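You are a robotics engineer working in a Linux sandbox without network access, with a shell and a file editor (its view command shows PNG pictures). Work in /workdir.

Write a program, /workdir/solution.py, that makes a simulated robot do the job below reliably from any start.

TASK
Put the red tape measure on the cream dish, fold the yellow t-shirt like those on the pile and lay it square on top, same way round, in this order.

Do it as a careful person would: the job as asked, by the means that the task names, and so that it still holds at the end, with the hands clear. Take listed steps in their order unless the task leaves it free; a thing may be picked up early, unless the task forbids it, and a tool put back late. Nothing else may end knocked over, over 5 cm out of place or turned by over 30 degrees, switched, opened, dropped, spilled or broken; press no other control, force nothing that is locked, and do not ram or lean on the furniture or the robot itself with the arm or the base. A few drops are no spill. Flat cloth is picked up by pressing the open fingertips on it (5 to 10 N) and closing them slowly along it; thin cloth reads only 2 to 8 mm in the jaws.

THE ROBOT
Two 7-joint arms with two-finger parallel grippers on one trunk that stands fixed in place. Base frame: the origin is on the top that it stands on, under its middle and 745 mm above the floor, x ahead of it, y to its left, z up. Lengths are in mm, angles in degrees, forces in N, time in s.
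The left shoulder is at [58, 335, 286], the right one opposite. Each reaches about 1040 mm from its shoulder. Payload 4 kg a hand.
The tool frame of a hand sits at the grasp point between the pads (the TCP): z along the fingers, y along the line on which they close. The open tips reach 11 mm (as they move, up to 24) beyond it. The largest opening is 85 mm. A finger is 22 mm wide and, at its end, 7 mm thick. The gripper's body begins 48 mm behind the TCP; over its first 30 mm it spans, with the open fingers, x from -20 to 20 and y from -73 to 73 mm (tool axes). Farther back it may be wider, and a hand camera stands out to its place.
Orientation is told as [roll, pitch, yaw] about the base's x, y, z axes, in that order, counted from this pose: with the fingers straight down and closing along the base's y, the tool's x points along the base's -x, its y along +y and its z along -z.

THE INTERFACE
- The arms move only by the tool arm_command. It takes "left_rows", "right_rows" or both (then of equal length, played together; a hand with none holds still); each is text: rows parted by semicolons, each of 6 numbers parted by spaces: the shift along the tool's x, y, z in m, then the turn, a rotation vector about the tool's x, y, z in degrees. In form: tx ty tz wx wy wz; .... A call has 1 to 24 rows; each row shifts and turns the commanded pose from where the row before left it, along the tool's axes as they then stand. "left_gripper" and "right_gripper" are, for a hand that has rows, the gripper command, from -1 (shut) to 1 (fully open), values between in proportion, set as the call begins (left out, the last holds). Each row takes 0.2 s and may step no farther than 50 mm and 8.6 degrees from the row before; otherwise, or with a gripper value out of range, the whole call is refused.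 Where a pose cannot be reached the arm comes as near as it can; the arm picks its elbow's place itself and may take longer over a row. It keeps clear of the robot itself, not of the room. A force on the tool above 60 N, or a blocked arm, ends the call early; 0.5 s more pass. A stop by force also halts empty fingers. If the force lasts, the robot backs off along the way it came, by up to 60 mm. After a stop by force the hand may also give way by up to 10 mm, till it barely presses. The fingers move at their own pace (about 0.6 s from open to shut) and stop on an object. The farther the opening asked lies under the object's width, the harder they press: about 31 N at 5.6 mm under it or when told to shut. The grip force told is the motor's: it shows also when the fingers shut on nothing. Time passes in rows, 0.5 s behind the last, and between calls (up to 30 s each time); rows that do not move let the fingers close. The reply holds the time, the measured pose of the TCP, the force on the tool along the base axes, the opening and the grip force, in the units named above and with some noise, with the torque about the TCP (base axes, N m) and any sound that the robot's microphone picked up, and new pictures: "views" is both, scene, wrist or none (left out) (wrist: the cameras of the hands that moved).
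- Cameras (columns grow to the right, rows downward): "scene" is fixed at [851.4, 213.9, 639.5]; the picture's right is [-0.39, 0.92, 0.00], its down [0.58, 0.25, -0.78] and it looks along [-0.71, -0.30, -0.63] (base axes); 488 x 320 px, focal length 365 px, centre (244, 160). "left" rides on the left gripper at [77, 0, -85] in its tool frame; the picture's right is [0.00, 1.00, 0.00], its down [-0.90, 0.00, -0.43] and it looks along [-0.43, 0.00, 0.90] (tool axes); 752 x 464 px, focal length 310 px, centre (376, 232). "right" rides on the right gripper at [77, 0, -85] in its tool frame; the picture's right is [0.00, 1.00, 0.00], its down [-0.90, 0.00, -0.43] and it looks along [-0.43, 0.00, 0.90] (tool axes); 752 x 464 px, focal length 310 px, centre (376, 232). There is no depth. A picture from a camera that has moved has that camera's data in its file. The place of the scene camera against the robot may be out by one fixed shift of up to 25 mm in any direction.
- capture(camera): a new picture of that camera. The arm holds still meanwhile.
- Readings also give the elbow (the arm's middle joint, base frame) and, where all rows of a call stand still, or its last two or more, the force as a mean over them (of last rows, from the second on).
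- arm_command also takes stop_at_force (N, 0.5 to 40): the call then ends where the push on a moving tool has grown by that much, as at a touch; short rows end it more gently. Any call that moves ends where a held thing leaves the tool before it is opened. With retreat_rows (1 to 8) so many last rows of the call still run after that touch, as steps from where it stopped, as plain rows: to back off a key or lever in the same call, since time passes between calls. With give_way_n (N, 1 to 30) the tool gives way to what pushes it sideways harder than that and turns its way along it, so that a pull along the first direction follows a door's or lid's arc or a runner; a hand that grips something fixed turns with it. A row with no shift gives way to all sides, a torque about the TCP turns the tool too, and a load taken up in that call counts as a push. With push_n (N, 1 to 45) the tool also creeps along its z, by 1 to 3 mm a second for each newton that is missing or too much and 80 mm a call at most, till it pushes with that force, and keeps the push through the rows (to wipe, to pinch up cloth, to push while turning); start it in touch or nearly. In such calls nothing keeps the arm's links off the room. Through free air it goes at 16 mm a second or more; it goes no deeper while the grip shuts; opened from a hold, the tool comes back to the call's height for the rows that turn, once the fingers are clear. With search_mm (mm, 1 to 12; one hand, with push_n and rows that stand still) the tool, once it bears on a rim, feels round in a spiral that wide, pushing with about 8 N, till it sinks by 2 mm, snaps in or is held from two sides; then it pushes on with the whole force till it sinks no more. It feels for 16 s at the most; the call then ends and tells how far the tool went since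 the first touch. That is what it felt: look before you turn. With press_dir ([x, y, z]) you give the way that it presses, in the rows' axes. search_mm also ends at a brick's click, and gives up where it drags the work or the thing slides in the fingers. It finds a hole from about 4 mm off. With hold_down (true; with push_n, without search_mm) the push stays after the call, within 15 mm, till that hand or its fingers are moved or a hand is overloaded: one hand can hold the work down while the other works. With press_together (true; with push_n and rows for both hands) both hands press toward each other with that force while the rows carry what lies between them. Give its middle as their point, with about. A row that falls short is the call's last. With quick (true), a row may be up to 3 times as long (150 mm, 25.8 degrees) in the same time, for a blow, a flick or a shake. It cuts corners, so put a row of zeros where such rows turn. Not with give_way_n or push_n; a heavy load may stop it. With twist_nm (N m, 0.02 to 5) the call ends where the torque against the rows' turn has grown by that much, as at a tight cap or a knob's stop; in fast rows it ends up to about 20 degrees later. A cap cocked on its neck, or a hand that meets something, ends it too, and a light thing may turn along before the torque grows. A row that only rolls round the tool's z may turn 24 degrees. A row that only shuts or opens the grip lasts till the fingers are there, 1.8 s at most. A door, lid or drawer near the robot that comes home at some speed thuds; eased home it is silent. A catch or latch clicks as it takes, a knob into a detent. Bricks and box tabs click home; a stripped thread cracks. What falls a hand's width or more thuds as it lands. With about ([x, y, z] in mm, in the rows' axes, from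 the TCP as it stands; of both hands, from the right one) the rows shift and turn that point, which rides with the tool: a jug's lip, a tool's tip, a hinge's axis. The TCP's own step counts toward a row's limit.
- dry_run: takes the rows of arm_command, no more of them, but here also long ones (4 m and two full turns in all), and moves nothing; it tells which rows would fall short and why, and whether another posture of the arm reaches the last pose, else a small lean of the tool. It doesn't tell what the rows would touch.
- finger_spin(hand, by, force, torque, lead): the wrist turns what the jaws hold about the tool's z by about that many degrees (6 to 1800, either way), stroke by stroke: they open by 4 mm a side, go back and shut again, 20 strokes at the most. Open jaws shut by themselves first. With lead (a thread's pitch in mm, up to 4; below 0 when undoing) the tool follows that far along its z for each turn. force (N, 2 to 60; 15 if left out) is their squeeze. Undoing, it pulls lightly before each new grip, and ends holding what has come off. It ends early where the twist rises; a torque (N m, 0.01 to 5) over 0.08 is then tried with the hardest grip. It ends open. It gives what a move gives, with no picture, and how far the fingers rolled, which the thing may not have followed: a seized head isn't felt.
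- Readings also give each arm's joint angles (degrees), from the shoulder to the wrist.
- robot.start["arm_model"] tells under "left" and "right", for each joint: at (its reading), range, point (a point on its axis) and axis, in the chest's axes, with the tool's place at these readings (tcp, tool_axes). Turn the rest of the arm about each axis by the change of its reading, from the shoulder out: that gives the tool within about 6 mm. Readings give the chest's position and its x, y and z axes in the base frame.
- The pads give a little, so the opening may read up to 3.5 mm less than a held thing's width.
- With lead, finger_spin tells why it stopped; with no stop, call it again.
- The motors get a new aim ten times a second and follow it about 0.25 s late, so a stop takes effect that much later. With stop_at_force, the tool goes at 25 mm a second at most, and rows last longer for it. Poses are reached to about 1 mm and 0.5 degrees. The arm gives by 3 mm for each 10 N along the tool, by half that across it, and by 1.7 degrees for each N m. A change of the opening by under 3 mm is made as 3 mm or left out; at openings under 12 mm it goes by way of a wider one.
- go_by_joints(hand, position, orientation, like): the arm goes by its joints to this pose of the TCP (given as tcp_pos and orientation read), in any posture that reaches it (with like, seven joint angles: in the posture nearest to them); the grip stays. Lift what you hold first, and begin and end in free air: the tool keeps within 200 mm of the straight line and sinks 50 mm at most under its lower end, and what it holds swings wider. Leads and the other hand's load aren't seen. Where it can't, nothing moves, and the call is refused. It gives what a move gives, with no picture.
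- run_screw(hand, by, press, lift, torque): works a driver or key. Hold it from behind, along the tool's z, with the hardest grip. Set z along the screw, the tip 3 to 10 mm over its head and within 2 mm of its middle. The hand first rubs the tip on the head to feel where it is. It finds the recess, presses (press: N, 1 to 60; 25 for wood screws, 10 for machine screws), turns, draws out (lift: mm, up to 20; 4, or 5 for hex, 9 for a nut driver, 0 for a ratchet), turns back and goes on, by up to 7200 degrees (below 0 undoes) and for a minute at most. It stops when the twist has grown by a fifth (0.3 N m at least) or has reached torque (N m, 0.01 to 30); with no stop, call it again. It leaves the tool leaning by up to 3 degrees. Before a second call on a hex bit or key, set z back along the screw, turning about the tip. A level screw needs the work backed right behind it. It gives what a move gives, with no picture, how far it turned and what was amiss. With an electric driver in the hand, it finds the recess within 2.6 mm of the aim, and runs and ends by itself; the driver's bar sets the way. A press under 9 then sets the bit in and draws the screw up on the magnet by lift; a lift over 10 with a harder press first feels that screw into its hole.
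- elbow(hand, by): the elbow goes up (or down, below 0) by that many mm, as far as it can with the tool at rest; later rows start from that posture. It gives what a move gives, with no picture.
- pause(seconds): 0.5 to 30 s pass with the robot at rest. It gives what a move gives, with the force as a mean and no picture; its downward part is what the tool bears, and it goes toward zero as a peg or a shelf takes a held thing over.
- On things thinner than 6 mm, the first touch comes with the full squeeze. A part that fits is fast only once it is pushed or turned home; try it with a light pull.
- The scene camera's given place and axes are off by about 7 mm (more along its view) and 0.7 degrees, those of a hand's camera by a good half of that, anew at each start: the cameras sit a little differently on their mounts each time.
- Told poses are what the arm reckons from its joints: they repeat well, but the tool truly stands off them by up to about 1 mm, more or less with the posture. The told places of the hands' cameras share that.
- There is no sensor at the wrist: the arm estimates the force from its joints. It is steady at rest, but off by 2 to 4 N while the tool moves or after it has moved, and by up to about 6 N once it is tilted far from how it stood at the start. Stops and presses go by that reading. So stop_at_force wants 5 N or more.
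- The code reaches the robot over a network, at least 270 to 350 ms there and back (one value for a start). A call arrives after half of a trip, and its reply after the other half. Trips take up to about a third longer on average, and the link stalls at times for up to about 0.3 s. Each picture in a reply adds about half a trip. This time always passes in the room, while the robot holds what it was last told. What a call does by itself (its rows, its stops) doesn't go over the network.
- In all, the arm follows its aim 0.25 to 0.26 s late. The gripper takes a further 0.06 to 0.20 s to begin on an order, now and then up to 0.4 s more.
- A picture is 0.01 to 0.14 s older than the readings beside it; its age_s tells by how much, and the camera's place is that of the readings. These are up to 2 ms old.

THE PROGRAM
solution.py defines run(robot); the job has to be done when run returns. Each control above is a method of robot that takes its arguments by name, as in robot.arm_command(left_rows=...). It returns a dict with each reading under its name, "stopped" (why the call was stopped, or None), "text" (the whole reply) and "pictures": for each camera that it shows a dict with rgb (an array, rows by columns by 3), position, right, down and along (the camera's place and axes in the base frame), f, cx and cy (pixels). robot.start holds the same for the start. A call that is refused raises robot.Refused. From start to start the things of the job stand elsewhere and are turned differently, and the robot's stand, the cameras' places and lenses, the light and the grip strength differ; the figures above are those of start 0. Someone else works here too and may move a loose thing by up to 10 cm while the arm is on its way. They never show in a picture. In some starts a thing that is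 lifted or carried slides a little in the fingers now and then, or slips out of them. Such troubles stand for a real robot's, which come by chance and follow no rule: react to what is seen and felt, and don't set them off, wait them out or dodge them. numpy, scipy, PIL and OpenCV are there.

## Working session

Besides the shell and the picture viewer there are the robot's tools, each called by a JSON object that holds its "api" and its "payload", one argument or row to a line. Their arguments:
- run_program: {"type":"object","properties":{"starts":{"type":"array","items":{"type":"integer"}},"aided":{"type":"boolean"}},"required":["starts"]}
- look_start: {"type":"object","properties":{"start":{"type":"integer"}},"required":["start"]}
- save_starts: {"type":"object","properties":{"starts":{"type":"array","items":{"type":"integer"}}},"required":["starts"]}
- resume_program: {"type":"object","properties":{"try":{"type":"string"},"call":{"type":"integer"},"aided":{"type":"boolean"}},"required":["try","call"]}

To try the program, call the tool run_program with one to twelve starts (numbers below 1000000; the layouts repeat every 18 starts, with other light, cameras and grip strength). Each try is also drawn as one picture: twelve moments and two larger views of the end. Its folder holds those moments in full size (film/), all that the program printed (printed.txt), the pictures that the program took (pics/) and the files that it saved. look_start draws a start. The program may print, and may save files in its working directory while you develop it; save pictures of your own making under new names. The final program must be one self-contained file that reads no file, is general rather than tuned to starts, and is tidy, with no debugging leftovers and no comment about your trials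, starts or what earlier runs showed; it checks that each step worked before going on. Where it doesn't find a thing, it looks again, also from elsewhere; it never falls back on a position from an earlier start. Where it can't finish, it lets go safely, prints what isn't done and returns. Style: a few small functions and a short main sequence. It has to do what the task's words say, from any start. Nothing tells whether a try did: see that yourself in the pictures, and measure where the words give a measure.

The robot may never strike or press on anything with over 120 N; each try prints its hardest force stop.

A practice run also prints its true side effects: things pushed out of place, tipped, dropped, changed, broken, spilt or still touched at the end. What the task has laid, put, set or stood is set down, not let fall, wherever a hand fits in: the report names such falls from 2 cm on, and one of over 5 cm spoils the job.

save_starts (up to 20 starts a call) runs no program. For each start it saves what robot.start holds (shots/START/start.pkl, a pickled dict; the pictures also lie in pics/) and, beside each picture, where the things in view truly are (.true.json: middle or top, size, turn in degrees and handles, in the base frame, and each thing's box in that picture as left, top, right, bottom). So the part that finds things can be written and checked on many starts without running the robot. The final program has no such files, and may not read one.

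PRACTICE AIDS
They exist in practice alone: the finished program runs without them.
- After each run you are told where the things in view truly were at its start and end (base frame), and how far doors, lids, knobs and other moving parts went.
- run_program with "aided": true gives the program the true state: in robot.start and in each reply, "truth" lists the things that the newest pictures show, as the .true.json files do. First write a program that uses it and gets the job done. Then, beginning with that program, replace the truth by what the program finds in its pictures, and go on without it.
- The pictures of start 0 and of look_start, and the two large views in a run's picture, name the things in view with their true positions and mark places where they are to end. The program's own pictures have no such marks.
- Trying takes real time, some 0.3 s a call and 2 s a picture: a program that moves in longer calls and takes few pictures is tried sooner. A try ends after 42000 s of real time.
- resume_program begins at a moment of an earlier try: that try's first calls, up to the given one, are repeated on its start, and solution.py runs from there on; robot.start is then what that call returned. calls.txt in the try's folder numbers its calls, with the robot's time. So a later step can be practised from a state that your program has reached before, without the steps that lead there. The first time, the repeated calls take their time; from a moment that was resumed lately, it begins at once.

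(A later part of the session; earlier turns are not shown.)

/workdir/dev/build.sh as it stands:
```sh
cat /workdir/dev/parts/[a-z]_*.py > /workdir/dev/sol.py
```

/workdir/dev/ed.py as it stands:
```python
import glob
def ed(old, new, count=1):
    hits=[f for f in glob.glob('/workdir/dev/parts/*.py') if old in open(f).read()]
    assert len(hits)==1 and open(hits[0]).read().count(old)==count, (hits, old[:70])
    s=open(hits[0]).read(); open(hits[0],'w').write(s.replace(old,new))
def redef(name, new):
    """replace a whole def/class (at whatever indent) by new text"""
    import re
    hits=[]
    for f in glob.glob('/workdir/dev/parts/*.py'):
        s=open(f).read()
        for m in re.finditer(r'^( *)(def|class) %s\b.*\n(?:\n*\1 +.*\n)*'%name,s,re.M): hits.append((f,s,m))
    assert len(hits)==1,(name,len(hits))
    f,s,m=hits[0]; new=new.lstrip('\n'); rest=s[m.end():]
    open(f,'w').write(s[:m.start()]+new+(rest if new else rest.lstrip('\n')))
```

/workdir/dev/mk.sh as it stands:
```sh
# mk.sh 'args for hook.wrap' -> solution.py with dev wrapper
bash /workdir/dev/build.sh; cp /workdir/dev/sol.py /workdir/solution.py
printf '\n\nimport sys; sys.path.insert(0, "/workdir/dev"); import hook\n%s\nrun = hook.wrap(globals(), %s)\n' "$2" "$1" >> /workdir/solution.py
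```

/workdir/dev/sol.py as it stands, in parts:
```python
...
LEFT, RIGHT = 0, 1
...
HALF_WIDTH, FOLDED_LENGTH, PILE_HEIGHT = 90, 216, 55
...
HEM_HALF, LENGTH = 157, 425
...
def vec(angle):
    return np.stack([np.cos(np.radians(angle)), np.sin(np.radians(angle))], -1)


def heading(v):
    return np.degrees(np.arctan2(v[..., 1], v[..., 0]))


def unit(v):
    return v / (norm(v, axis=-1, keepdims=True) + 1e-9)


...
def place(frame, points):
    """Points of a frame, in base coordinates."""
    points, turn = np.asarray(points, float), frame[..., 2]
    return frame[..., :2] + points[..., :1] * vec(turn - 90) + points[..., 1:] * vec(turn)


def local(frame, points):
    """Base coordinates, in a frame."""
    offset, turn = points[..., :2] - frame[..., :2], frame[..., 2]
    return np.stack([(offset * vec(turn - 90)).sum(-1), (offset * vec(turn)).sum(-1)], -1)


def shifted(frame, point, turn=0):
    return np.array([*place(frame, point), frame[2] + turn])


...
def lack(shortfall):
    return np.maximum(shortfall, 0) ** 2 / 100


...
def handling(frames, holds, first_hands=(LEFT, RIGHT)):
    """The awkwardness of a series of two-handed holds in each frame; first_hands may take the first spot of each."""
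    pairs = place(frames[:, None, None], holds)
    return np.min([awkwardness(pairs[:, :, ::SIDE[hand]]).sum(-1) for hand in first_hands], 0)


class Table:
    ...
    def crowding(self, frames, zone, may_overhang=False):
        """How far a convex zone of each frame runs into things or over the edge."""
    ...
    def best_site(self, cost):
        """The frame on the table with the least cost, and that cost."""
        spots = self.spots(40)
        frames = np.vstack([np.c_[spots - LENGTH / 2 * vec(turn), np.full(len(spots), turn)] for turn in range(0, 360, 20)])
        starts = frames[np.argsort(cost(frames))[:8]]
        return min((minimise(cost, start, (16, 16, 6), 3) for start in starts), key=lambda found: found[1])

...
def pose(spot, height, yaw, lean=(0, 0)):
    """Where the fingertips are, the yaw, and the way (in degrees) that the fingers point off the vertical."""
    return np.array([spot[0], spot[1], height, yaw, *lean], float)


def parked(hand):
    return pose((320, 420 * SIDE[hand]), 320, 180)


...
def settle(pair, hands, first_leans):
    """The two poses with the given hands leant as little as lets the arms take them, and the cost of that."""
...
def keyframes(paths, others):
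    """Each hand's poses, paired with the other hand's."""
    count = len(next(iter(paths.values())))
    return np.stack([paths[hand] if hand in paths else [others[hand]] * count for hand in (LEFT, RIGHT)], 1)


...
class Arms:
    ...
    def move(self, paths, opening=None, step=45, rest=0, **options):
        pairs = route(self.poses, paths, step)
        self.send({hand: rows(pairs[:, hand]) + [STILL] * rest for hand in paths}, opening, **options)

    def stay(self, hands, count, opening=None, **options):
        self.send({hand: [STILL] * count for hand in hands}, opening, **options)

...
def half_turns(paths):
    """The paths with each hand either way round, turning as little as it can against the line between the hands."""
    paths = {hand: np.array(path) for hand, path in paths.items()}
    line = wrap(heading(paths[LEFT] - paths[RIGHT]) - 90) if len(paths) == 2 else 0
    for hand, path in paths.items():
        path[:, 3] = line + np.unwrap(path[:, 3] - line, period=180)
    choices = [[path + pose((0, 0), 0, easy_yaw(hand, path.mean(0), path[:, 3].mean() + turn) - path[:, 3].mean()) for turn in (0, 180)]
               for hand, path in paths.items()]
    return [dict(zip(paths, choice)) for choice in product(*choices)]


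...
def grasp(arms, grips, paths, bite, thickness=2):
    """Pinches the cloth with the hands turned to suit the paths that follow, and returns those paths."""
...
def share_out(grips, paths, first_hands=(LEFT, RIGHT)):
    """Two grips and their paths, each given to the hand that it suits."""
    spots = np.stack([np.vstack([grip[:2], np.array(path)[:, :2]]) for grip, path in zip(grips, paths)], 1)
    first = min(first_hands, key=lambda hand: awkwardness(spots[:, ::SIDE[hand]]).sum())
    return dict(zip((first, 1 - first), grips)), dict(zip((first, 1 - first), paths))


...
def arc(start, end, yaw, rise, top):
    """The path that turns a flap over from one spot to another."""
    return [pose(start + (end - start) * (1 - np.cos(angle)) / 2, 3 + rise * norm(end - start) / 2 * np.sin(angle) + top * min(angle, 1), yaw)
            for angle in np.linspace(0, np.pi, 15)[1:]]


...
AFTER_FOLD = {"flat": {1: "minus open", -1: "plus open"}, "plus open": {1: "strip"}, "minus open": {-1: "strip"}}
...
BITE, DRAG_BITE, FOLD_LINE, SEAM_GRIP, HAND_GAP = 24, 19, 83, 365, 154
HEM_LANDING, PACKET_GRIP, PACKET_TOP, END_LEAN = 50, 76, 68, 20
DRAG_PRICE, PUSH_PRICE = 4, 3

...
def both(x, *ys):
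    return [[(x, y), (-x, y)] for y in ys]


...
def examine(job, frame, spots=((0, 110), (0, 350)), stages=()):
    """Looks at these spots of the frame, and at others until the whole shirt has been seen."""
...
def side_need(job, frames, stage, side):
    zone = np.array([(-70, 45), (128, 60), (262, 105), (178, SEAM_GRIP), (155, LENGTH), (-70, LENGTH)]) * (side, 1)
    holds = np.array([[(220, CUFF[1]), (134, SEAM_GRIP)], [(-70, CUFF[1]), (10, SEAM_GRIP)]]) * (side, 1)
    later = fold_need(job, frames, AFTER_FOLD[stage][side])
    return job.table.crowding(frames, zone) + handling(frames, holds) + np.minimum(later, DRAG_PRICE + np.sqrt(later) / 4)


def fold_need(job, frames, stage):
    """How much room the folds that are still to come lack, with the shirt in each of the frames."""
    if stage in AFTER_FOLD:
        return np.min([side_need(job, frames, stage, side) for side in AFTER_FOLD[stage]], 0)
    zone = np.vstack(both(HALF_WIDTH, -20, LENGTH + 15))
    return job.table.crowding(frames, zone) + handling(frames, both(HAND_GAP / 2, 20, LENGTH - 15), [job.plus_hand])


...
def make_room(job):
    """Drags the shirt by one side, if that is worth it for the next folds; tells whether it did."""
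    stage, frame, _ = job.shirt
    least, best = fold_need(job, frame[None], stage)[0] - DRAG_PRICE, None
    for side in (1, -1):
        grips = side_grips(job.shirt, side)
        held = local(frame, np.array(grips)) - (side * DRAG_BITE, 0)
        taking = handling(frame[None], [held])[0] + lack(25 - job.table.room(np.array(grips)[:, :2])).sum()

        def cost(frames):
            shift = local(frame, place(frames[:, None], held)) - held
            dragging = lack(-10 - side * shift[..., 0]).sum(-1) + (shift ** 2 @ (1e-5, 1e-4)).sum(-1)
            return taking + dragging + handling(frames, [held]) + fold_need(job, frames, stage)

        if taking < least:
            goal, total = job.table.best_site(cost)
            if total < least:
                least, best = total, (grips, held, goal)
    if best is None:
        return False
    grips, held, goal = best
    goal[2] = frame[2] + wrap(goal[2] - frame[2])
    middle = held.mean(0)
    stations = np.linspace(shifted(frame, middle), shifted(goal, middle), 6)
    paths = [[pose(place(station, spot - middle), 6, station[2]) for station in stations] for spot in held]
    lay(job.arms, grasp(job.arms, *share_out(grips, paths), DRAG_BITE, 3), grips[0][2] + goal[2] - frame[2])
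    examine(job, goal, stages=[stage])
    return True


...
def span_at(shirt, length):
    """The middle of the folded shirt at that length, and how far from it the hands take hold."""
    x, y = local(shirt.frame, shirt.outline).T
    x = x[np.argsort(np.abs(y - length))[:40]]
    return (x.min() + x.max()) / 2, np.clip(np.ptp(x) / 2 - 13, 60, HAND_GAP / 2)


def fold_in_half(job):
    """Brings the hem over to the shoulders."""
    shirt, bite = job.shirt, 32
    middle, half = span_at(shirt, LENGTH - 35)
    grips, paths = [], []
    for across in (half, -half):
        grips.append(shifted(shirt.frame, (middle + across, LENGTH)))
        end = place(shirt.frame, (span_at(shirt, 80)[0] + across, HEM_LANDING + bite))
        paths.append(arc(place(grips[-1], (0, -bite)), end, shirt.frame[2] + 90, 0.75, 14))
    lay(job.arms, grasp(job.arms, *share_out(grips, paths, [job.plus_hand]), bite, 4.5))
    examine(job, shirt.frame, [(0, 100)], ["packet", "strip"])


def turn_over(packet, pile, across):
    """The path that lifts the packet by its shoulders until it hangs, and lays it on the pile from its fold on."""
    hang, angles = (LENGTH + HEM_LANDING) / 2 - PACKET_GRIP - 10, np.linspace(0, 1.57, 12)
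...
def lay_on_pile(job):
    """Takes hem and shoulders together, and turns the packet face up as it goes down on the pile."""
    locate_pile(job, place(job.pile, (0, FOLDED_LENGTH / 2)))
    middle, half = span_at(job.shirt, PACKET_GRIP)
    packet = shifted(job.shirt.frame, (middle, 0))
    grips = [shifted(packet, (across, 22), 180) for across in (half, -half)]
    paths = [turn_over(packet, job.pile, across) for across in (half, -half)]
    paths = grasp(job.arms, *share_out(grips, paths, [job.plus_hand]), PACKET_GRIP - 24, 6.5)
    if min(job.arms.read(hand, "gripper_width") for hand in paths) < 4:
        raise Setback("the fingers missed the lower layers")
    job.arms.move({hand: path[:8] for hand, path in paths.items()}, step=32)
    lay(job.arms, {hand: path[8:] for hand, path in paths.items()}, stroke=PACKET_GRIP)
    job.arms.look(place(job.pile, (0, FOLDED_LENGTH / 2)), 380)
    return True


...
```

```bash
cd /workdir/dev; python3 - <<'E'
from ed import *
redef('lay','''
def within_reach(hand, path, anchor):
    """The path, drawn toward the anchor wherever the hand would have to lean too far."""
    def lean_cost(station):
        return settle(keyframes({hand: [station]}, [parked(LEFT), parked(RIGHT)])[0], [hand], np.zeros(4))[1]

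    path = np.array(path)
    for station in path:
        while norm(station[:2] - anchor[:2]) > 10 and lean_cost(pose(station, station[2], station[3])) > 25:
            station[:2] += 10 * unit(anchor[:2] - station[:2])
    return path


def lay(arms, paths, way=None, stroke=40):
    """Carries the held cloth along the paths, lets go at their end and strokes its edge down."""
    arms.move(paths, step=36)
    arms.holding.clear()
    arms.stay(paths, 1, 28)
    strokes = {}
    for hand, path in paths.items():
        here, onward = arms.poses[hand], vec(heading(path[-1] - path[-3]) if way is None else way)
        strokes[hand] = within_reach(hand, [here + pose((stroke + out) * onward, up, 0) for out, up in ((-22, 4), (0, 15), (5, 100))], here)
    arms.move(strokes)
''')
ed('''{hand: path[8:] for hand, path in paths.items()}, stroke''','''{hand: path[8:] for hand, path in paths.items()}, job.pile[2] + 180, stroke''')
ed('''    job.arms.move({hand: path[:8] for''','''    for hand, path in paths.items():
        path[7:] = within_reach(hand, path[7:], path[-1])
    job.arms.move({hand: path[:8] for''')
ed('''        if taking < least:
            goal, total = job.table.best_site(cost)
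''','''        if taking < least:
            goal, total = job.table.best_site(cost)
            print('   DBG',stage,side,np.round(frame),'least %.1f taking %.1f total %.1f need %.1f'%(least,taking,total,fold_need(job,goal[None],stage)[0]),np.round(goal),np.round(local(frame, place(goal, held)) - held).tolist())
''')
E
bash build.sh; export OMP_NUM_THREADS=1; (python3 fake.py 4 9 17 > /tmp/f1 2>&1 &  python3 fake.py 7 10 15 > /tmp/f2 2>&1; wait); cat /tmp/f1 /tmp/f2 | sed 's/.*lay_flat/lay_flat/'
```

```text
   DBG flat 1 [ 497. -107.  134.] least 1.0 taking 0.1 total 4.9 need 4.8 [ 485. -107.  134.] [[-9.0, 8.0], [-9.0, 8.0]]
   DBG flat -1 [ 497. -107.  134.] least 1.0 taking 0.0 total 4.8 need 4.7 [497. -87. 142.] [[1.0, -16.0], [-33.0, -7.0]]
   DBG minus open 1 [ 497. -107.  134.] least 2.2 taking 0.0 total 5.6 need 5.5 [516. -70. 141.] [[25.0, 21.0], [-6.0, 19.0]]
   DBG minus open -1 [ 497. -107.  134.] least 2.2 taking 0.0 total 5.4 need 5.4 [493. -87. 142.] [[-2.0, -13.0], [-35.0, -4.0]]
   DBG strip 1 [ 497. -107.  134.] least 45.3 taking 0.0 total 10.2 need 9.0 [532.   6. 141.] [[89.0, 64.0], [59.0, 62.0]]
   DBG strip -1 [ 497. -107.  134.] least 10.2 taking 0.0 total 9.6 need 6.6 [482.  30. 183.] [[25.0, 16.0], [-167.0, -71.0]]
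   DBG strip 1 [482.  30. 183.] least 2.6 taking 0.0 total 0.4 need 0.3 [486. 155. 200.] [[88.0, 6.0], [15.0, -5.0]]
   DBG strip -1 [482.  30. 183.] least 0.4 taking 0.0 total 2.4 need 1.8 [490.  55. 186.] [[18.0, -13.0], [2.0, -13.0]]
lay_flat(31s,L25) fold_side(23s,L7) fold_side(22s,L19) make_room(22s,L10) make_room(23s,L8) fold_in_half(21s,L9) lay_on_pile(34s,L28)
   DBG flat -1 [513. -59. 136.] least 2.0 taking 0.0 total 5.2 need 5.1 [493. -91. 138.] [[-42.0, -20.0], [-56.0, -16.0]]
   DBG plus open 1 [513. -59. 136.] least 11.6 taking 10.8 total 23.6 need 7.8 [488. -82. 132.] [[-28.0, -13.0], [-12.0, -8.0]]
   DBG plus open -1 [513. -59. 136.] least 11.6 taking 0.4 total 6.6 need 6.0 [ 453. -127.  137.] [[-93.0, -7.0], [-100.0, -7.0]]
   DBG plus open 1 [ 453. -127.  137.] least 2.0 taking 0.0 total 6.1 need 6.0 [ 448. -134.  136.] [[-8.0, -4.0], [-5.0, -3.0]]
   DBG plus open -1 [ 453. -127.  137.] least 2.0 taking 0.0 total 5.9 need 5.8 [ 384. -182.  129.] [[-71.0, 21.0], [-36.0, 19.0]]
   DBG strip 1 [ 453. -127.  137.] least 43.1 taking 0.3 total 13.7 need 7.1 [578. 207. 198.] [[193.0, 140.0], [-29.0, 8.0]]
   DBG strip -1 [ 453. -127.  137.] least 13.7 taking 0.0 total 21.7 need 18.8 [ 308. -198.  111.] [[-95.0, 77.0], [17.0, 51.0]]
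   DBG strip 1 [578. 207. 198.] least 3.1 taking 0.5 total 2.5 need 1.4 [534. 227. 206.] [[18.0, 44.0], [-15.0, 42.0]]
   DBG strip -1 [578. 207. 198.] least 2.5 taking 0.0 total 0.2 need 0.0 [513. 215. 222.] [[-10.0, 22.0], [-109.0, 2.0]]
lay_flat(32s,L22) fold_side(25s,L10) make_room(22s,L10) fold_side(23s,L8) make_room(24s,L18) make_room(21s,L8) fold_in_half(23s,L21) dish lay_on_pile(34s,L35)
lay_flat(33s,L7) fold_side(23s,L6) fold_side(22s,L5) fold_in_half(21s,L11) dish lay_on_pile(38s,L40)
   DBG flat -1 [ 335. -227.  103.] least 37.3 taking 11.7 total 34.8 need 15.3 [ 287. -227.   92.] [[-23.0, 50.0], [22.0, 30.0]]
   DBG flat -1 [ 287. -227.   92.] least 11.3 taking 6.0 total 24.7 need 13.9 [ 283. -231.   90.] [[2.0, 8.0], [15.0, 3.0]]
   DBG plus open -1 [ 287. -227.   92.] least 380.9 taking 0.1 total 19.3 need 14.3 [  88. -234.   72.] [[-156.0, 20.0], [-67.0, 4.0]]
   DBG plus open 1 [  88. -234.   72.] least 10.3 taking 3.7 total 17.1 need 13.4 [  80. -230.   72.] [[-9.0, 1.0], [-9.0, 1.0]]
   DBG plus open -1 [  88. -234.   72.] least 10.3 taking 4.6 total 23.5 need 14.0 [  88. -230.   72.] [[-1.0, 4.0], [-1.0, 4.0]]
   DBG strip 1 [  88. -234.   72.] least 340.2 taking 1.1 total 23.8 need 22.5 [ 279. -283.  104.] [[125.0, 33.0], [-10.0, -7.0]]
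   DBG strip -1 [  88. -234.   72.] least 23.8 taking 4.8 total 108.3 need 69.0 [ 199. -223.   96.] [[64.0, 7.0], [-37.0, -14.0]]
   DBG strip 1 [ 279. -283.  104.] least 18.5 taking 0.0 total 22.2 need 22.2 [ 279. -279.  106.] [[-2.0, 6.0], [-9.0, 6.0]]
   DBG strip -1 [ 279. -283.  104.] least 18.5 taking 7.0 total 32.8 need 23.1 [ 275. -231.  103.] [[12.0, 53.0], [19.0, 53.0]]
lay_flat(36s,L28) make_room(23s,L22) fold_side(25s,L15) make_room(24s,L21) fold_side(25s,L20) make_room(22s,L11) fold_in_half(23s,L18) lay_on_pile(38s,L50)
   DBG flat 1 [396. 166. 249.] least 9.6 taking 4.2 total 20.2 need 10.9 [285. 231. 271.] [[69.0, 55.0], [-20.0, 4.0]]
   DBG minus open 1 [396. 166. 249.] least 288.6 taking 0.7 total 12.1 need 9.9 [147. 211. 290.] [[158.0, 66.0], [-8.0, 4.0]]
   DBG minus open 1 [147. 211. 290.] least 5.9 taking 0.8 total 11.5 need 9.9 [147. 211. 290.] [[-0.0, -0.0], [-0.0, 0.0]]
   DBG minus open -1 [147. 211. 290.] least 5.9 taking 0.0 total 9.6 need 9.6 [152. 206. 288.] [[1.0, 14.0], [10.0, 11.0]]
   DBG strip 1 [147. 211. 290.] least 400.1 taking 0.8 total 44.5 need 30.1 [239. 219. 258.] [[-41.0, -30.0], [91.0, -67.0]]
   DBG strip -1 [147. 211. 290.] least 44.5 taking 0.0 total 9.1 need 8.3 [355. 259. 254.] [[-133.0, 46.0], [17.0, -2.0]]
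   DBG strip 1 [355. 259. 254.] least 4.3 taking 0.0 total 1.7 need 1.5 [351. 223. 245.] [[11.0, 23.0], [50.0, 20.0]]
   DBG strip -1 [355. 259. 254.] least 1.7 taking 0.0 total 5.3 need 4.9 [355. 247. 251.] [[3.0, 15.0], [16.0, 15.0]]
lay_flat(34s,L25) fold_side(23s,L15) make_room(25s,L15) fold_side(24s,L5) make_room(21s,L8) make_room(22s,L16) fold_in_half(22s,L18) lay_on_pile(39s,L37)
   DBG flat 1 [ 472. -102.  124.] least 1.2 taking 0.3 total 5.4 need 5.1 [ 464. -102.  124.] [[-7.0, 5.0], [-7.0, 5.0]]
   DBG flat -1 [ 472. -102.  124.] least 1.2 taking 0.6 total 6.0 need 5.2 [ 472. -102.  128.] [[-6.0, -12.0], [-19.0, -8.0]]
   DBG minus open 1 [ 472. -102.  124.] least 4.5 taking 0.0 total 6.4 need 6.3 [531. -47. 134.] [[59.0, 23.0], [15.0, 19.0]]
   DBG minus open -1 [ 472. -102.  124.] least 4.5 taking 0.6 total 7.3 need 6.6 [489. -87. 131.] [[11.0, -23.0], [-18.0, -15.0]]
   DBG strip 1 [ 472. -102.  124.] least 65.5 taking 0.0 total 15.2 need 11.7 [570.  85. 150.] [[132.0, 119.0], [26.0, 95.0]]
   DBG strip -1 [ 472. -102.  124.] least 15.2 taking 0.9 total 17.1 need 9.1 [478.  54. 186.] [[33.0, 4.0], [-191.0, -128.0]]
   DBG strip 1 [570.  85. 150.] least 7.7 taking 0.9 total 13.6 need 11.3 [573.  89. 150.] [[3.0, 1.0], [-1.0, 1.0]]
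   DBG strip -1 [570.  85. 150.] least 7.7 taking 4.1 total 5.5 need 0.1 [490. 155. 200.] [[-41.0, 9.0], [-237.0, -84.0]]
lay_flat(31s,L24) fold_side(26s,L8) fold_side(27s,L16) make_room(23s,L10) make_room(22s,L13) fold_in_half(25s,L10) dish lay_on_pile(36s,L35)
```

```bash
cd /workdir/dev; python3 - <<'E'
from ed import *
ed('''    later = fold_need(job, frames, AFTER_FOLD[stage][side])
    return job.table.crowding(frames, zone) + handling(frames, holds) + np.minimum(later, DRAG_PRICE + np.sqrt(later) / 4)''',
'''    later = fold_need(job, frames, AFTER_FOLD[stage][side])
    after_drag = DRAG_PRICE + np.sqrt(later) / (4 if stage == "flat" else 1.2)
    return job.table.crowding(frames, zone) + handling(frames, holds) + np.minimum(later, after_drag)''')
ed('''both(HALF_WIDTH, -20, LENGTH + 15))''','''both(HALF_WIDTH, -3, LENGTH + 15))''')
ed('''both(HAND_GAP / 2, 20, LENGTH - 15)''','''both(HAND_GAP / 2, 20, LENGTH)''')
ed('''            dragging = lack(-10 - side * shift[..., 0]).sum(-1) + (shift ** 2 @ (1e-5, 1e-4)).sum(-1)''',
'''            dragging = (lack(2 * np.abs(shift[..., 1]) - side * shift[..., 0] - 10) + shift[..., 0] ** 2 / 5e4).sum(-1)''')
ed("""            print('   DBG'""","""            if total<least: print('   DBG'""")
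E
bash build.sh; export OMP_NUM_THREADS=1; (python3 fake.py 0 2 3 4 5 6 9 > /tmp/f1 2>&1 &  python3 fake.py 7 10 11 13 15 17 > /tmp/f2 2>&1; wait); cat /tmp/f1 /tmp/f2 | sed 's/dish tail.*lay_by_sleeves[^ ]*//; s/[0-9]*s,//g'
```

```text
0 t=184 cpu=7 clutter33 park[343, 208]>[510, 495]  flat[500,-114,132]:2 lay_flat(L26) fold_side(L8) fold_side(L17) fold_in_half(L18) dish lay_on_pile(L32)
   DBG minus open 1 [ 425. -179.  116.] least 8.5 taking 0.0 total 6.8 need 6.6 [ 516. -122.  129.] [[80.0, 24.0], [23.0, 17.0]]
   DBG strip -1 [ 516. -122.  129.] least 5.4 taking 0.0 total 1.2 need 0.5 [510.  -2. 180.] [[11.0, 0.0], [-187.0, -94.0]]
2 t=233 cpu=11 clutter68 park[433, 381]>[433, 381]  flat[425,-179,116]:5 lay_flat(L28) fold_side(L5) make_room(L7) fold_side(L17) make_room(L9) fold_in_half(L16) dish lay_on_pile(L20)
3 t=179 cpu=8 clutter71 park[349, 139]>[300, 465]  flat[500,-130,130]:1 lay_flat(L28) fold_side(L8) fold_side(L18) fold_in_half(L18) lay_on_pile(L23)
   DBG strip 1 [ 497. -107.  134.] least 26.0 taking 0.0 total 10.2 need 9.7 [557.   1. 142.] [[103.0, 44.0], [70.0, 42.0]]
   DBG strip -1 [ 497. -107.  134.] least 10.2 taking 0.0 total 10.0 need 7.7 [494.  14. 182.] [[23.0, -0.0], [-164.0, -83.0]]
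   DBG strip 1 [494.  14. 182.] least 3.7 taking 0.0 total 0.4 need 0.3 [510. 111. 194.] [[70.0, -5.0], [16.0, -11.0]]
4 t=232 cpu=10 clutter48 park[310, 270]>[390, 495]  flat[497,-107,134]:5 lay_flat(L25) fold_side(L7) fold_side(L19) make_room(L10) make_room(L19) fold_in_half(L10) dish lay_on_pile(L28)
   DBG minus open 1 [468. 106. 234.] least 306.1 taking 0.7 total 6.3 need 5.1 [343. 227. 246.] [[147.0, -12.0], [92.0, -18.0]]
5 t=215 cpu=9 clutter39 park[325, 48]>[225, 375]  flat[468,106,234]:13 lay_flat(L23) fold_side(L16) make_room(L12) fold_side(L9) fold_in_half(L17) lay_on_pile(L35)
6 t=186 cpu=7 clutter48 park[391, 437]>[391, 437]  flat[509,-135,131]:0 lay_flat(L29) fold_side(L7) fold_side(L18) fold_in_half(L17) dish lay_on_pile(L38)
   DBG plus open -1 [513. -59. 136.] least 14.7 taking 0.4 total 9.7 need 9.2 [493. -83. 142.] [[-42.0, -11.0], [-69.0, -12.0]]
   DBG strip 1 [493. -83. 142.] least 26.1 taking 0.5 total 15.6 need 14.2 [537.  17. 143.] [[103.0, 30.0], [96.0, 30.0]]
   DBG strip -1 [537.  17. 143.] least 10.2 taking 3.0 total 4.3 need 0.5 [498. 126. 195.] [[3.0, -3.0], [-197.0, -100.0]]
9 t=255 cpu=11 clutter40 park[257, 248]>[375, 525]  flat[513,-59,136]:6 lay_flat(L22) fold_side(L10) make_room(L10) fold_side(L9) make_room(L11) make_room(L12) fold_in_half(L10) dish lay_on_pile(L31)
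   DBG plus open -1 [ 335. -227.  103.] least 479.4 taking 0.0 total 31.1 need 25.8 [  88. -238.   72.] [[-175.0, 66.0], [-46.0, 30.0]]
   DBG strip 1 [  88. -238.   72.] least 357.3 taking 1.4 total 23.0 need 21.3 [ 284. -282.  105.] [[128.0, 39.0], [-9.0, -1.0]]
7 t=250 cpu=10 clutter16 park[40, 174]>[40, 174]  flat[335,-227,103]:63 lay_flat(L28) fold_side(L18) make_room(L22) fold_side(L20) make_room(L11) fold_in_half(L17) lay_on_pile(L50)
   DBG minus open 1 [396. 166. 249.] least 292.5 taking 0.7 total 22.0 need 15.3 [193. 231. 265.] [[179.0, 27.0], [110.0, 17.0]]
   DBG strip 1 [193. 231. 265.] least 63.4 taking 5.1 total 52.9 need 37.7 [240. 218. 258.] [[-35.0, -0.0], [-4.0, -2.0]]
   DBG strip -1 [193. 231. 265.] least 52.9 taking 0.0 total 1.7 need 1.4 [356. 238. 244.] [[-118.0, -3.0], [-29.0, -19.0]]
10 t=243 cpu=10 clutter29 park[38, 196]>[38, 196]  flat[396,166,249]:15 lay_flat(L25) fold_side(L15) make_room(L12) fold_side(L8) make_room(L8) fold_in_half(L18) lay_on_pile(L39)
11 t=188 cpu=10 clutter59 park[327, 184]>[435, 495]  flat[488,-102,132]:4 lay_flat(L23) fold_side(L7) fold_side(L13) fold_in_half(L20) dish lay_on_pile(L27)
   DBG strip 1 [ 497. -103.  134.] least 34.3 taking 0.0 total 14.1 need 13.3 [549.   1. 140.] [[98.0, 45.0], [71.0, 44.0]]
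   DBG strip -1 [549.   1. 140.] least 9.3 taking 1.3 total 2.4 need 0.2 [506. 122. 195.] [[4.0, 4.0], [-204.0, -104.0]]
13 t=234 cpu=10 clutter38 park[347, 125]>[465, 555]  flat[497,-103,134]:5 lay_flat(L24) fold_side(L8) fold_side(L17) make_room(L9) make_room(L12) fold_in_half(L10) lay_on_pile(L32)
   DBG strip 1 [ 472. -102.  124.] least 44.7 taking 0.0 total 31.6 need 29.9 [512. -54. 130.] [[48.0, 24.0], [22.0, 22.0]]
   DBG strip -1 [ 472. -102.  124.] least 31.6 taking 0.9 total 22.1 need 18.5 [452. -86. 130.] [[-19.0, 16.0], [-45.0, 15.0]]
   DBG strip 1 [452. -86. 130.] least 14.5 taking 0.7 total 13.1 need 11.2 [581.  77. 150.] [[161.0, 58.0], [75.0, 43.0]]
   DBG strip -1 [581.  77. 150.] least 7.2 taking 1.9 total 2.7 need 0.0 [526. 190. 204.] [[10.0, 0.0], [-194.0, -102.0]]
   DBG strip 1 [ 472. -102.  124.] least 44.7 taking 0.0 total 31.6 need 29.9 [512. -54. 130.] [[48.0, 24.0], [22.0, 22.0]]
   DBG strip -1 [ 472. -102.  124.] least 31.6 taking 0.9 total 22.1 need 18.5 [452. -86. 130.] [[-19.0, 16.0], [-45.0, 15.0]]
15 t=371 cpu=15 clutter35 park[309, 457]>[309, 457]  flat[472,-102,124]:6 lay_flat(L24) fold_side(L8) fold_side(L16) make_room(L12)
17 t=188 cpu=7 clutter32 park[506, -161]>[435, -600]  flat[215,119,317]:0 lay_flat(L7) fold_side(L7) fold_side(L5) fold_in_half(L11) dish lay_on_pile(L40)
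```

```bash
cd /workdir/dev; python3 - <<'E'
from ed import *
redef('fold_need','''
def half_fold_need(job, frames, pull):
    """The hem may pull the strip a little way, so that the shoulders come to lie on the table."""
    pulled = np.vstack(both(HALF_WIDTH, pull - 8, pull + LENGTH))
    holds = both(HAND_GAP / 2, pull + 20, LENGTH)
    return job.table.crowding(frames, pulled) + handling(frames, holds, [job.plus_hand]) + pull / 50


def fold_need(job, frames, stage):
    """How much room the folds that are still to come lack, with the shirt in each of the frames."""
    if stage in AFTER_FOLD:
        return np.min([side_need(job, frames, stage, side) for side in AFTER_FOLD[stage]], 0)
    return np.min([half_fold_need(job, frames, pull) for pull in PULLS], 0)
''')
ed('''DRAG_PRICE, PUSH_PRICE = 4, 3''','''PULLS = (0, 30, 55, 80)
DRAG_PRICE, PUSH_PRICE = 4, 5''')
redef('fold_in_half','''
def fold_in_half(job):
    """Brings the hem over to the shoulders."""
    shirt, bite = job.shirt, 32
    pull = min(PULLS, key=lambda pull: half_fold_need(job, shirt.frame[None], pull)[0])
    pulled, yaw = shifted(shirt.frame, (0, pull)), shirt.frame[2] + 90
    middle, half = span_at(shirt, LENGTH - 35)
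    grips, paths = [], []
    for across in (half, -half):
        grips.append(shifted(shirt.frame, (middle + across, LENGTH)))
        start, end = place(pulled, [(middle + across, LENGTH - bite), (span_at(shirt, 80)[0] + across, HEM_LANDING + bite)])
        paths.append([pose(start, 6, yaw), *arc(start, end, yaw, 0.75, 14)])
    lay(job.arms, grasp(job.arms, *share_out(grips, paths, [job.plus_hand]), bite, 4))
    examine(job, pulled, [(0, 100)], ["packet", "strip"])
''')
E
bash build.sh; export OMP_NUM_THREADS=1; (python3 fake.py 0 2 3 4 5 6 9 > /tmp/f1 2>&1 &  python3 fake.py 7 10 11 13 15 17 > /tmp/f2 2>&1; wait); cat /tmp/f1 /tmp/f2 | sed 's/dish tail.*lay_by_sleeves[^ ]*//; s/[0-9]*s,//g'
```

```text
0 t=183 cpu=8 clutter33 park[343, 208]>[510, 495]  flat[508,-130,132]:1 lay_flat(L28) fold_side(L7) fold_side(L18) fold_in_half(L17) dish lay_on_pile(L32)
   DBG minus open 1 [ 448. -182.  123.] least 4.0 taking 0.0 total 1.5 need 1.4 [ 512. -130.  132.] [[64.0, 18.0], [24.0, 15.0]]
2 t=197 cpu=12 clutter68 park[433, 381]>[433, 381]  flat[448,-182,123]:5 lay_flat(L29) fold_side(L5) make_room(L7) fold_side(L17) fold_in_half(L17) dish lay_on_pile(L20)
3 t=179 cpu=10 clutter71 park[349, 139]>[300, 465]  flat[505,-139,131]:1 lay_flat(L28) fold_side(L6) fold_side(L20) fold_in_half(L17) lay_on_pile(L23)
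4 t=185 cpu=11 clutter48 park[310, 270]>[390, 495]  flat[492,-110,132]:4 lay_flat(L25) fold_side(L7) fold_side(L19) fold_in_half(L17) dish lay_on_pile(L28)
   DBG minus open 1 [468. 106. 234.] least 306.1 taking 0.7 total 4.2 need 2.8 [356. 250. 246.] [[150.0, -38.0], [98.0, -44.0]]
5 t=215 cpu=11 clutter39 park[325, 48]>[225, 375]  flat[468,106,234]:13 lay_flat(L23) fold_side(L16) make_room(L18) fold_side(L10) fold_in_half(L16) lay_on_pile(L35)
6 t=186 cpu=9 clutter48 park[391, 437]>[391, 437]  flat[509,-135,131]:0 lay_flat(L29) fold_side(L7) fold_side(L18) fold_in_half(L16) dish lay_on_pile(L38)
   DBG plus open -1 [513. -59. 136.] least 11.8 taking 0.4 total 6.8 need 6.3 [ 485. -103.  132.] [[-45.0, -7.0], [-32.0, -8.0]]
9 t=207 cpu=12 clutter40 park[257, 248]>[375, 525]  flat[513,-59,136]:6 lay_flat(L22) fold_side(L10) make_room(L10) fold_side(L7) fold_in_half(L22) dish lay_on_pile(L31)
   DBG plus open -1 [ 335. -227.  103.] least 478.3 taking 0.0 total 30.8 need 25.5 [  88. -238.   72.] [[-175.0, 66.0], [-46.0, 30.0]]
   DBG strip 1 [  88. -238.   72.] least 342.9 taking 1.4 total 15.5 need 13.7 [ 288. -278.  102.] [[137.0, 44.0], [11.0, 11.0]]
7 t=248 cpu=11 clutter16 park[40, 174]>[40, 174]  flat[335,-227,103]:63 lay_flat(L28) fold_side(L18) make_room(L22) fold_side(L20) make_room(L11) fold_in_half(L12) lay_on_pile(L50)
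   DBG minus open 1 [396. 166. 249.] least 291.4 taking 0.7 total 20.9 need 14.2 [197. 231. 264.] [[179.0, 25.0], [116.0, 17.0]]
   DBG strip -1 [197. 231. 264.] least 36.8 taking 0.0 total 1.7 need 1.4 [367. 235. 244.] [[-126.0, -6.0], [-39.0, -21.0]]
10 t=242 cpu=12 clutter29 park[38, 196]>[38, 196]  flat[396,166,249]:15 lay_flat(L25) fold_side(L15) make_room(L12) fold_side(L9) make_room(L9) fold_in_half(L17) lay_on_pile(L37)
11 t=187 cpu=10 clutter59 park[327, 184]>[435, 495]  flat[508,-126,132]:2 lay_flat(L28) fold_side(L7) fold_side(L16) fold_in_half(L17) lay_on_pile(L27)
13 t=187 cpu=11 clutter38 park[347, 125]>[465, 555]  flat[493,-107,132]:5 lay_flat(L25) fold_side(L7) fold_side(L18) fold_in_half(L21) lay_on_pile(L32)
   DBG strip 1 [ 472. -102.  124.] least 8.8 taking 0.0 total 3.0 need 2.6 [614.  25. 148.] [[138.0, 44.0], [37.0, 23.0]]
15 t=215 cpu=12 clutter35 park[309, 457]>[309, 457]  flat[472,-102,124]:5 lay_flat(L24) fold_side(L8) fold_side(L16) make_room(L8) fold_in_half(L17) dish lay_on_pile(L36)
17 t=197 cpu=8 clutter32 park[506, -161]>[506, -161]  flat[211,247,316]:4 lay_flat(L10) fold_side(L5) fold_side(L5) fold_in_half(L10) dish lay_on_pile(L41)
```

```bash
cd /workdir/dev; sed -i "/print('   DBG'/d" parts/h_steps.py; cd ..; python3 - <<'E'
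V=[(50,76,68,20),(40,68,64,20),(58,84,68,20),(50,76,70,35)]*3
open('dev/queue.txt','w').write('\n'.join(str(dict(zip(('HEM_LANDING','PACKET_GRIP','PACKET_TOP','END_LEAN'),v))) for v in V))
E
bash dev/mk.sh 'limit=560' 'V=hook.variant(); globals().update(V); open("log.txt","a").write("!! %s\n"%list(V.values()))'; python3 -m pyflakes dev/sol.py 2>&1 | head
```

```text
python3.13: No module named pyflakes
```

{"api": "run_program", "payload": {
  "starts": [18,19,20,21,22,23,25,27,28,31,33,35],
  "aided": true
}}

```text
start 18: the program ran to its end; ended at 491 s after 210 calls; force stops 0; side effects: none; picture: runs/036_start18/film.png
truly, at the start (base frame, mm): red tape measure middle [476.0, 21.0, 5.0], turned -172.0 degrees; cream dish middle [348.0, 204.0, 7.0], turned 157.0 degrees; yellow t-shirt middle [255.0, -157.0, 20.0], its own corners (two of the hem, then the upper outer ends) [[254.0, -138.0, -4.0], [213.0, -191.0, -4.0], [188.0, -225.0, 0.0], [299.0, -69.0, -4.0]], the middle of its top edge [148.0, -200.0, -4.0], 24% lying open; folded yellow t-shirt middle [689.0, 294.0, 43.0]; folded yellow t-shirt middle [685.0, 299.0, 24.0]; folded yellow t-shirt middle [685.0, 291.0, 4.0]
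truly, at the end (base frame, mm): red tape measure middle [349.0, 208.0, 10.0], turned -179.0 degrees; cream dish middle [350.0, 207.0, 7.0], turned 150.0 degrees; yellow t-shirt middle [702.0, 273.0, 67.0], its own corners (two of the hem, then the upper outer ends) [[620.0, 316.0, 65.0], [668.0, 354.0, 55.0], [651.0, 251.0, 73.0], [710.0, 328.0, 58.0]], the middle of its top edge [624.0, 348.0, 56.0], 25% lying open; shallow palm tray middle [447.0, 675.0, 17.0], turned 41.0 degrees

start 19: the program ran to its end; ended at 524 s after 233 calls; force stops 0; side effects: none; picture: runs/036_start19/film.png
truly, at the start (base frame, mm): red tape measure middle [450.0, 95.0, 4.0], turned -93.0 degrees; cream dish middle [339.0, 229.0, 6.0], turned -112.0 degrees; yellow t-shirt middle [207.0, -80.0, 19.0], its own corners (two of the hem, then the upper outer ends) [[205.0, -61.0, -5.0], [171.0, -119.0, -5.0], [150.0, -156.0, -1.0], [239.0, 14.0, -5.0]], the middle of its top edge [107.0, -137.0, -5.0], 23% lying open; folded yellow t-shirt middle [603.0, 283.0, 42.0]; folded yellow t-shirt middle [600.0, 289.0, 23.0]; folded yellow t-shirt middle [599.0, 280.0, 3.0]
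truly, at the end (base frame, mm): red tape measure middle [338.0, 223.0, 9.0], turned -118.0 degrees; cream dish middle [338.0, 228.0, 6.0], turned -117.0 degrees; yellow t-shirt middle [597.0, 273.0, 63.0], its own corners (two of the hem, then the upper outer ends) [[520.0, 326.0, 58.0], [589.0, 391.0, 60.0], [553.0, 252.0, 70.0], [613.0, 340.0, 59.0]], the middle of its top edge [570.0, 372.0, 60.0], 24% lying open; shallow palm tray middle [459.0, 621.0, 16.0], turned 37.0 degrees; folded yellow t-shirt middle [603.0, 283.0, 39.0]; folded yellow t-shirt middle [600.0, 288.0, 21.0]

start 20: the program ran to its end; ended at 595 s after 262 calls; force stops 1, the hardest at 64 N; side effects: none; picture: runs/036_start20/film.png
truly, at the start (base frame, mm): red tape measure middle [329.0, 73.0, 2.0], turned 110.0 degrees; cream dish middle [439.0, 384.0, 4.0], turned 151.0 degrees; yellow t-shirt middle [206.0, -153.0, 17.0], its own corners (two of the hem, then the upper outer ends) [[203.0, -134.0, -7.0], [170.0, -193.0, -7.0], [150.0, -230.0, -3.0], [236.0, -59.0, -7.0]], the middle of its top edge [107.0, -212.0, -7.0], 24% lying open; folded yellow t-shirt middle [628.0, 214.0, 40.0]; folded yellow t-shirt middle [624.0, 219.0, 21.0]; folded yellow t-shirt middle [624.0, 210.0, 1.0]
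truly, at the end (base frame, mm): red tape measure middle [437.0, 386.0, 7.0], turned 111.0 degrees; cream dish middle [439.0, 384.0, 4.0], turned 151.0 degrees; yellow t-shirt middle [271.0, 70.0, 15.0], its own corners (two of the hem, then the upper outer ends) [[301.0, 4.0, -7.0], [301.0, 69.0, 4.0], [221.0, 88.0, 11.0], [192.0, 79.0, -7.0]], the middle of its top edge [288.0, 72.0, -7.0], 20% lying open

start 21: the program ran to its end; ended at 528 s after 212 calls; force stops 0; side effects: none; picture: runs/036_start21/film.png
truly, at the start (base frame, mm): red tape measure middle [372.0, -95.0, 8.0], turned 83.0 degrees; cream dish middle [353.0, 138.0, 10.0], turned 109.0 degrees; yellow t-shirt middle [199.0, -105.0, 24.0], its own corners (two of the hem, then the upper outer ends) [[193.0, -88.0, -1.0], [170.0, -150.0, -1.0], [156.0, -190.0, 3.0], [214.0, -8.0, -1.0]], the middle of its top edge [111.0, -179.0, -1.0], 24% lying open; folded yellow t-shirt middle [557.0, 324.0, 46.0]; folded yellow t-shirt middle [553.0, 329.0, 27.0]
truly, at the end (base frame, mm): red tape measure middle [355.0, 144.0, 13.0], turned 93.0 degrees; cream dish middle [356.0, 140.0, 10.0], turned 113.0 degrees; yellow t-shirt middle [553.0, 312.0, 68.0], its own corners (two of the hem, then the upper outer ends) [[482.0, 352.0, 72.0], [508.0, 377.0, 76.0], [507.0, 285.0, 79.0], [556.0, 336.0, 62.0]], the middle of its top edge [483.0, 394.0, 59.0], 25% lying open; folded yellow t-shirt middle [558.0, 324.0, 44.0]; folded yellow t-shirt middle [553.0, 329.0, 25.0]; shallow palm tray middle [453.0, 625.0, 20.0], turned 37.0 degrees; folded yellow t-shirt middle [555.0, 321.0, 7.0]

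start 22: the program ran to its end; ended at 563 s after 231 calls; force stops 0; side effects: none; picture: runs/036_start22/film.png
truly, at the start (base frame, mm): red tape measure middle [351.0, 433.0, 7.0], turned -95.0 degrees; cream dish middle [312.0, 270.0, 8.0], turned 74.0 degrees; yellow t-shirt middle [143.0, -129.0, 22.0], its own corners (two of the hem, then the upper outer ends) [[138.0, -111.0, -2.0], [111.0, -172.0, -2.0], [95.0, -211.0, 2.0], [163.0, -32.0, -2.0]], the middle of its top edge [50.0, -197.0, -2.0], 24% lying open; folded yellow t-shirt middle [606.0, 319.0, 45.0]; folded yellow t-shirt middle [600.0, 322.0, 26.0]; folded yellow t-shirt middle [604.0, 314.0, 6.0]; shallow palm tray middle [301.0, 655.0, 19.0], turned 47.0 degrees
truly, at the end (base frame, mm): red tape measure middle [388.0, 487.0, 12.0], turned -97.0 degrees; cream dish middle [388.0, 491.0, 8.0], turned 72.0 degrees; yellow t-shirt middle [338.0, 66.0, 1.0], its own corners (two of the hem, then the upper outer ends) [[335.0, 300.0, 8.0], [119.0, 94.0, 12.0], [240.0, -163.0, 10.0], [557.0, 102.0, 16.0]], the middle of its top edge [467.0, -77.0, -2.0], 88% lying open; folded yellow t-shirt middle [606.0, 319.0, 45.0]; folded yellow t-shirt middle [600.0, 322.0, 26.0]; folded yellow t-shirt middle [604.0, 314.0, 6.0]

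start 23: the program ran to its end; ended at 593 s after 245 calls; force stops 0; side effects: none; picture: runs/036_start23/film.png
truly, at the start (base frame, mm): red tape measure middle [218.0, 134.0, 10.0], turned -77.0 degrees; cream dish middle [326.0, 53.0, 12.0], turned 81.0 degrees; yellow t-shirt middle [121.0, -114.0, 25.0], its own corners (two of the hem, then the upper outer ends) [[113.0, -97.0, 1.0], [95.0, -161.0, 1.0], [84.0, -202.0, 5.0], [128.0, -16.0, 1.0]], the middle of its top edge [38.0, -193.0, 1.0], 24% lying open; folded yellow t-shirt middle [446.0, 302.0, 48.0]; folded yellow t-shirt middle [441.0, 306.0, 29.0]; folded yellow t-shirt middle [443.0, 298.0, 9.0]
truly, at the end (base frame, mm): red tape measure middle [233.0, 347.0, 15.0], turned -76.0 degrees; cream dish middle [229.0, 358.0, 12.0], turned 82.0 degrees; yellow t-shirt middle [338.0, -110.0, -26.0], its own corners (two of the hem, then the upper outer ends) [[128.0, -119.0, 16.0], [336.0, -242.0, -44.0], [440.0, -132.0, -213.0], [296.0, 113.0, 12.0]], the middle of its top edge [505.0, -16.0, 2.0], 55% lying open; folded yellow t-shirt middle [445.0, 303.0, 48.0]; folded yellow t-shirt middle [441.0, 306.0, 29.0]; folded yellow t-shirt middle [443.0, 298.0, 9.0]; shallow palm tray middle [231.0, 610.0, 22.0], turned 46.0 degrees

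start 25: the program ran to its end; ended at 637 s after 262 calls; force stops 0; side effects: child tee is still touched; picture: runs/036_start25/film.png
truly, at the start (base frame, mm): red tape measure middle [139.0, 54.0, 8.0], turned 175.0 degrees; cream dish middle [38.0, 175.0, 10.0], turned -84.0 degrees; yellow t-shirt middle [206.0, -114.0, 24.0], its own corners (two of the hem, then the upper outer ends) [[187.0, -113.0, 0.0], [237.0, -158.0, 0.0], [268.0, -186.0, 4.0], [120.0, -65.0, -1.0]], the middle of its top edge [241.0, -224.0, 0.0], 24% lying open; folded yellow t-shirt middle [194.0, 525.0, 47.0]
truly, at the end (base frame, mm): red tape measure middle [40.0, 174.0, 13.0], turned 174.0 degrees; cream dish middle [38.0, 175.0, 10.0], turned -84.0 degrees; yellow t-shirt middle [197.0, -273.0, 4.0], its own corners (two of the hem, then the upper outer ends) [[363.0, -92.0, 0.0], [378.0, -404.0, -15.0], [93.0, -481.0, -39.0], [167.0, -56.0, 8.0]], the middle of its top edge [234.0, -300.0, 4.0], 64% lying open; folded yellow t-shirt middle [194.0, 525.0, 47.0]; folded yellow t-shirt middle [187.0, 525.0, 27.0]; folded yellow t-shirt middle [195.0, 521.0, 8.0]

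start 27: the program ran to its end; ended at 608 s after 251 calls; force stops 0; side effects: none; picture: runs/036_start27/film.png
truly, at the start (base frame, mm): red tape measure middle [401.0, 179.0, 10.0], turned 53.0 degrees; cream dish middle [253.0, 258.0, 11.0], turned -130.0 degrees; yellow t-shirt middle [257.0, -137.0, 25.0], its own corners (two of the hem, then the upper outer ends) [[247.0, -121.0, 1.0], [239.0, -187.0, 1.0], [235.0, -229.0, 5.0], [248.0, -39.0, 1.0]], the middle of its top edge [188.0, -229.0, 1.0], 24% lying open; folded yellow t-shirt middle [530.0, 435.0, 48.0]; folded yellow t-shirt middle [525.0, 439.0, 29.0]; folded yellow t-shirt middle [528.0, 431.0, 9.0]
truly, at the end (base frame, mm): red tape measure middle [256.0, 260.0, 15.0], turned 50.0 degrees; cream dish middle [253.0, 258.0, 11.0], turned -130.0 degrees; yellow t-shirt middle [358.0, 92.0, 8.0], its own corners (two of the hem, then the upper outer ends) [[122.0, 29.0, 10.0], [402.0, -2.0, 16.0], [391.0, 333.0, 10.0], [439.0, -106.0, 13.0]], the middle of its top edge [515.0, 138.0, 2.0], 57% lying open

start 28: the program ran to its end; ended at 599 s after 256 calls; force stops 0; side effects: none; picture: runs/036_start28/film.png
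truly, at the start (base frame, mm): red tape measure middle [226.0, 211.0, 9.0], turned 126.0 degrees; cream dish middle [38.0, 201.0, 11.0], turned -81.0 degrees; yellow t-shirt middle [223.0, -185.0, 25.0], its own corners (two of the hem, then the upper outer ends) [[204.0, -182.0, 0.0], [249.0, -231.0, 1.0], [279.0, -262.0, 5.0], [142.0, -127.0, 0.0]], the middle of its top edge [248.0, -297.0, 1.0], 24% lying open; folded yellow t-shirt middle [283.0, 410.0, 48.0]; folded yellow t-shirt middle [277.0, 411.0, 28.0]; folded yellow t-shirt middle [283.0, 405.0, 9.0]
truly, at the end (base frame, mm): red tape measure middle [44.0, 207.0, 14.0], turned 124.0 degrees; cream dish middle [38.0, 201.0, 11.0], turned -81.0 degrees; yellow t-shirt middle [284.0, 76.0, 11.0], its own corners (two of the hem, then the upper outer ends) [[342.0, 111.0, 25.0], [271.0, 156.0, 9.0], [325.0, 63.0, 14.0], [262.0, 137.0, 10.0]], the middle of its top edge [323.0, 177.0, 1.0], 26% lying open

start 31: the program ran to its end; ended at 509 s after 211 calls; force stops 0; side effects: none; picture: runs/036_start31/film.png
truly, at the start (base frame, mm): red tape measure middle [363.0, 380.0, 3.0], turned -46.0 degrees; cream dish middle [345.0, 124.0, 5.0], turned -52.0 degrees; yellow t-shirt middle [159.0, -57.0, 18.0], its own corners (two of the hem, then the upper outer ends) [[155.0, -38.0, -6.0], [128.0, -99.0, -6.0], [111.0, -138.0, -2.0], [180.0, 40.0, -6.0]], the middle of its top edge [67.0, -124.0, -6.0], 24% lying open; folded yellow t-shirt middle [623.0, 371.0, 41.0]; folded yellow t-shirt middle [618.0, 375.0, 22.0]; folded yellow t-shirt middle [620.0, 367.0, 2.0]
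truly, at the end (base frame, mm): red tape measure middle [350.0, 128.0, 8.0], turned -51.0 degrees; cream dish middle [346.0, 129.0, 5.0], turned -53.0 degrees; yellow t-shirt middle [610.0, 314.0, 47.0], its own corners (two of the hem, then the upper outer ends) [[505.0, 202.0, 4.0], [496.0, 250.0, 18.0], [621.0, 399.0, 52.0], [654.0, 402.0, 68.0]], the middle of its top edge [567.0, 402.0, 80.0], 32% lying open; folded yellow t-shirt middle [623.0, 372.0, 40.0]; folded yellow t-shirt middle [618.0, 375.0, 21.0]; shallow palm tray middle [346.0, 711.0, 15.0], turned 45.0 degrees; folded yellow t-shirt middle [620.0, 367.0, 2.0]

start 33: the program ran to its end; ended at 467 s after 187 calls; force stops 0; side effects: none; picture: runs/036_start33/film.png
truly, at the start (base frame, mm): red tape measure middle [295.0, 275.0, 1.0], turned -143.0 degrees; cream dish middle [311.0, 459.0, 2.0], turned 123.0 degrees; yellow t-shirt middle [129.0, -78.0, 16.0], its own corners (two of the hem, then the upper outer ends) [[123.0, -60.0, -8.0], [103.0, -124.0, -8.0], [91.0, -164.0, -4.0], [140.0, 21.0, -8.0]], the middle of its top edge [45.0, -155.0, -8.0], 24% lying open; folded yellow t-shirt middle [668.0, 324.0, 39.0]; shallow palm tray middle [425.0, 704.0, 13.0], turned 36.0 degrees; folded yellow t-shirt middle [665.0, 329.0, 20.0]; folded yellow t-shirt middle [665.0, 320.0, 0.0]
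truly, at the end (base frame, mm): red tape measure middle [309.0, 455.0, 6.0], turned -144.0 degrees; cream dish middle [311.0, 459.0, 2.0], turned 123.0 degrees; yellow t-shirt middle [667.0, 282.0, 63.0], its own corners (two of the hem, then the upper outer ends) [[592.0, 323.0, 54.0], [634.0, 186.0, -2.0], [679.0, 309.0, 48.0], [611.0, 288.0, 40.0]], the middle of its top edge [594.0, 386.0, 52.0], 25% lying open; shallow palm tray middle [425.0, 704.0, 13.0], turned 36.0 degrees

start 35: the program ran to its end; ended at 482 s after 188 calls; force stops 0; side effects: none; picture: runs/036_start35/film.png
truly, at the start (base frame, mm): red tape measure middle [94.0, -175.0, 8.0], turned 144.0 degrees; cream dish middle [504.0, -161.0, 10.0], turned 139.0 degrees; yellow t-shirt middle [200.0, 107.0, 24.0], its own corners (two of the hem, then the upper outer ends) [[215.0, 95.0, 0.0], [200.0, 160.0, 0.0], [190.0, 201.0, 4.0], [241.0, 17.0, -1.0]], the middle of its top edge [234.0, 217.0, 0.0], 24% lying open; shallow palm tray middle [615.0, -548.0, 21.0], turned -88.0 degrees
truly, at the end (base frame, mm): cream dish middle [508.0, -165.0, 10.0], turned 139.0 degrees; yellow t-shirt middle [198.0, -488.0, 72.0], its own corners (two of the hem, then the upper outer ends) [[289.0, -475.0, 78.0], [264.0, -479.0, 49.0], [229.0, -455.0, 66.0], [229.0, -532.0, 65.0]], the middle of its top edge [277.0, -520.0, 99.0], 21% lying open; folded yellow t-shirt middle [189.0, -509.0, 44.0]; folded yellow t-shirt middle [196.0, -510.0, 25.0]; folded yellow t-shirt middle [190.0, -505.0, 7.0]
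```

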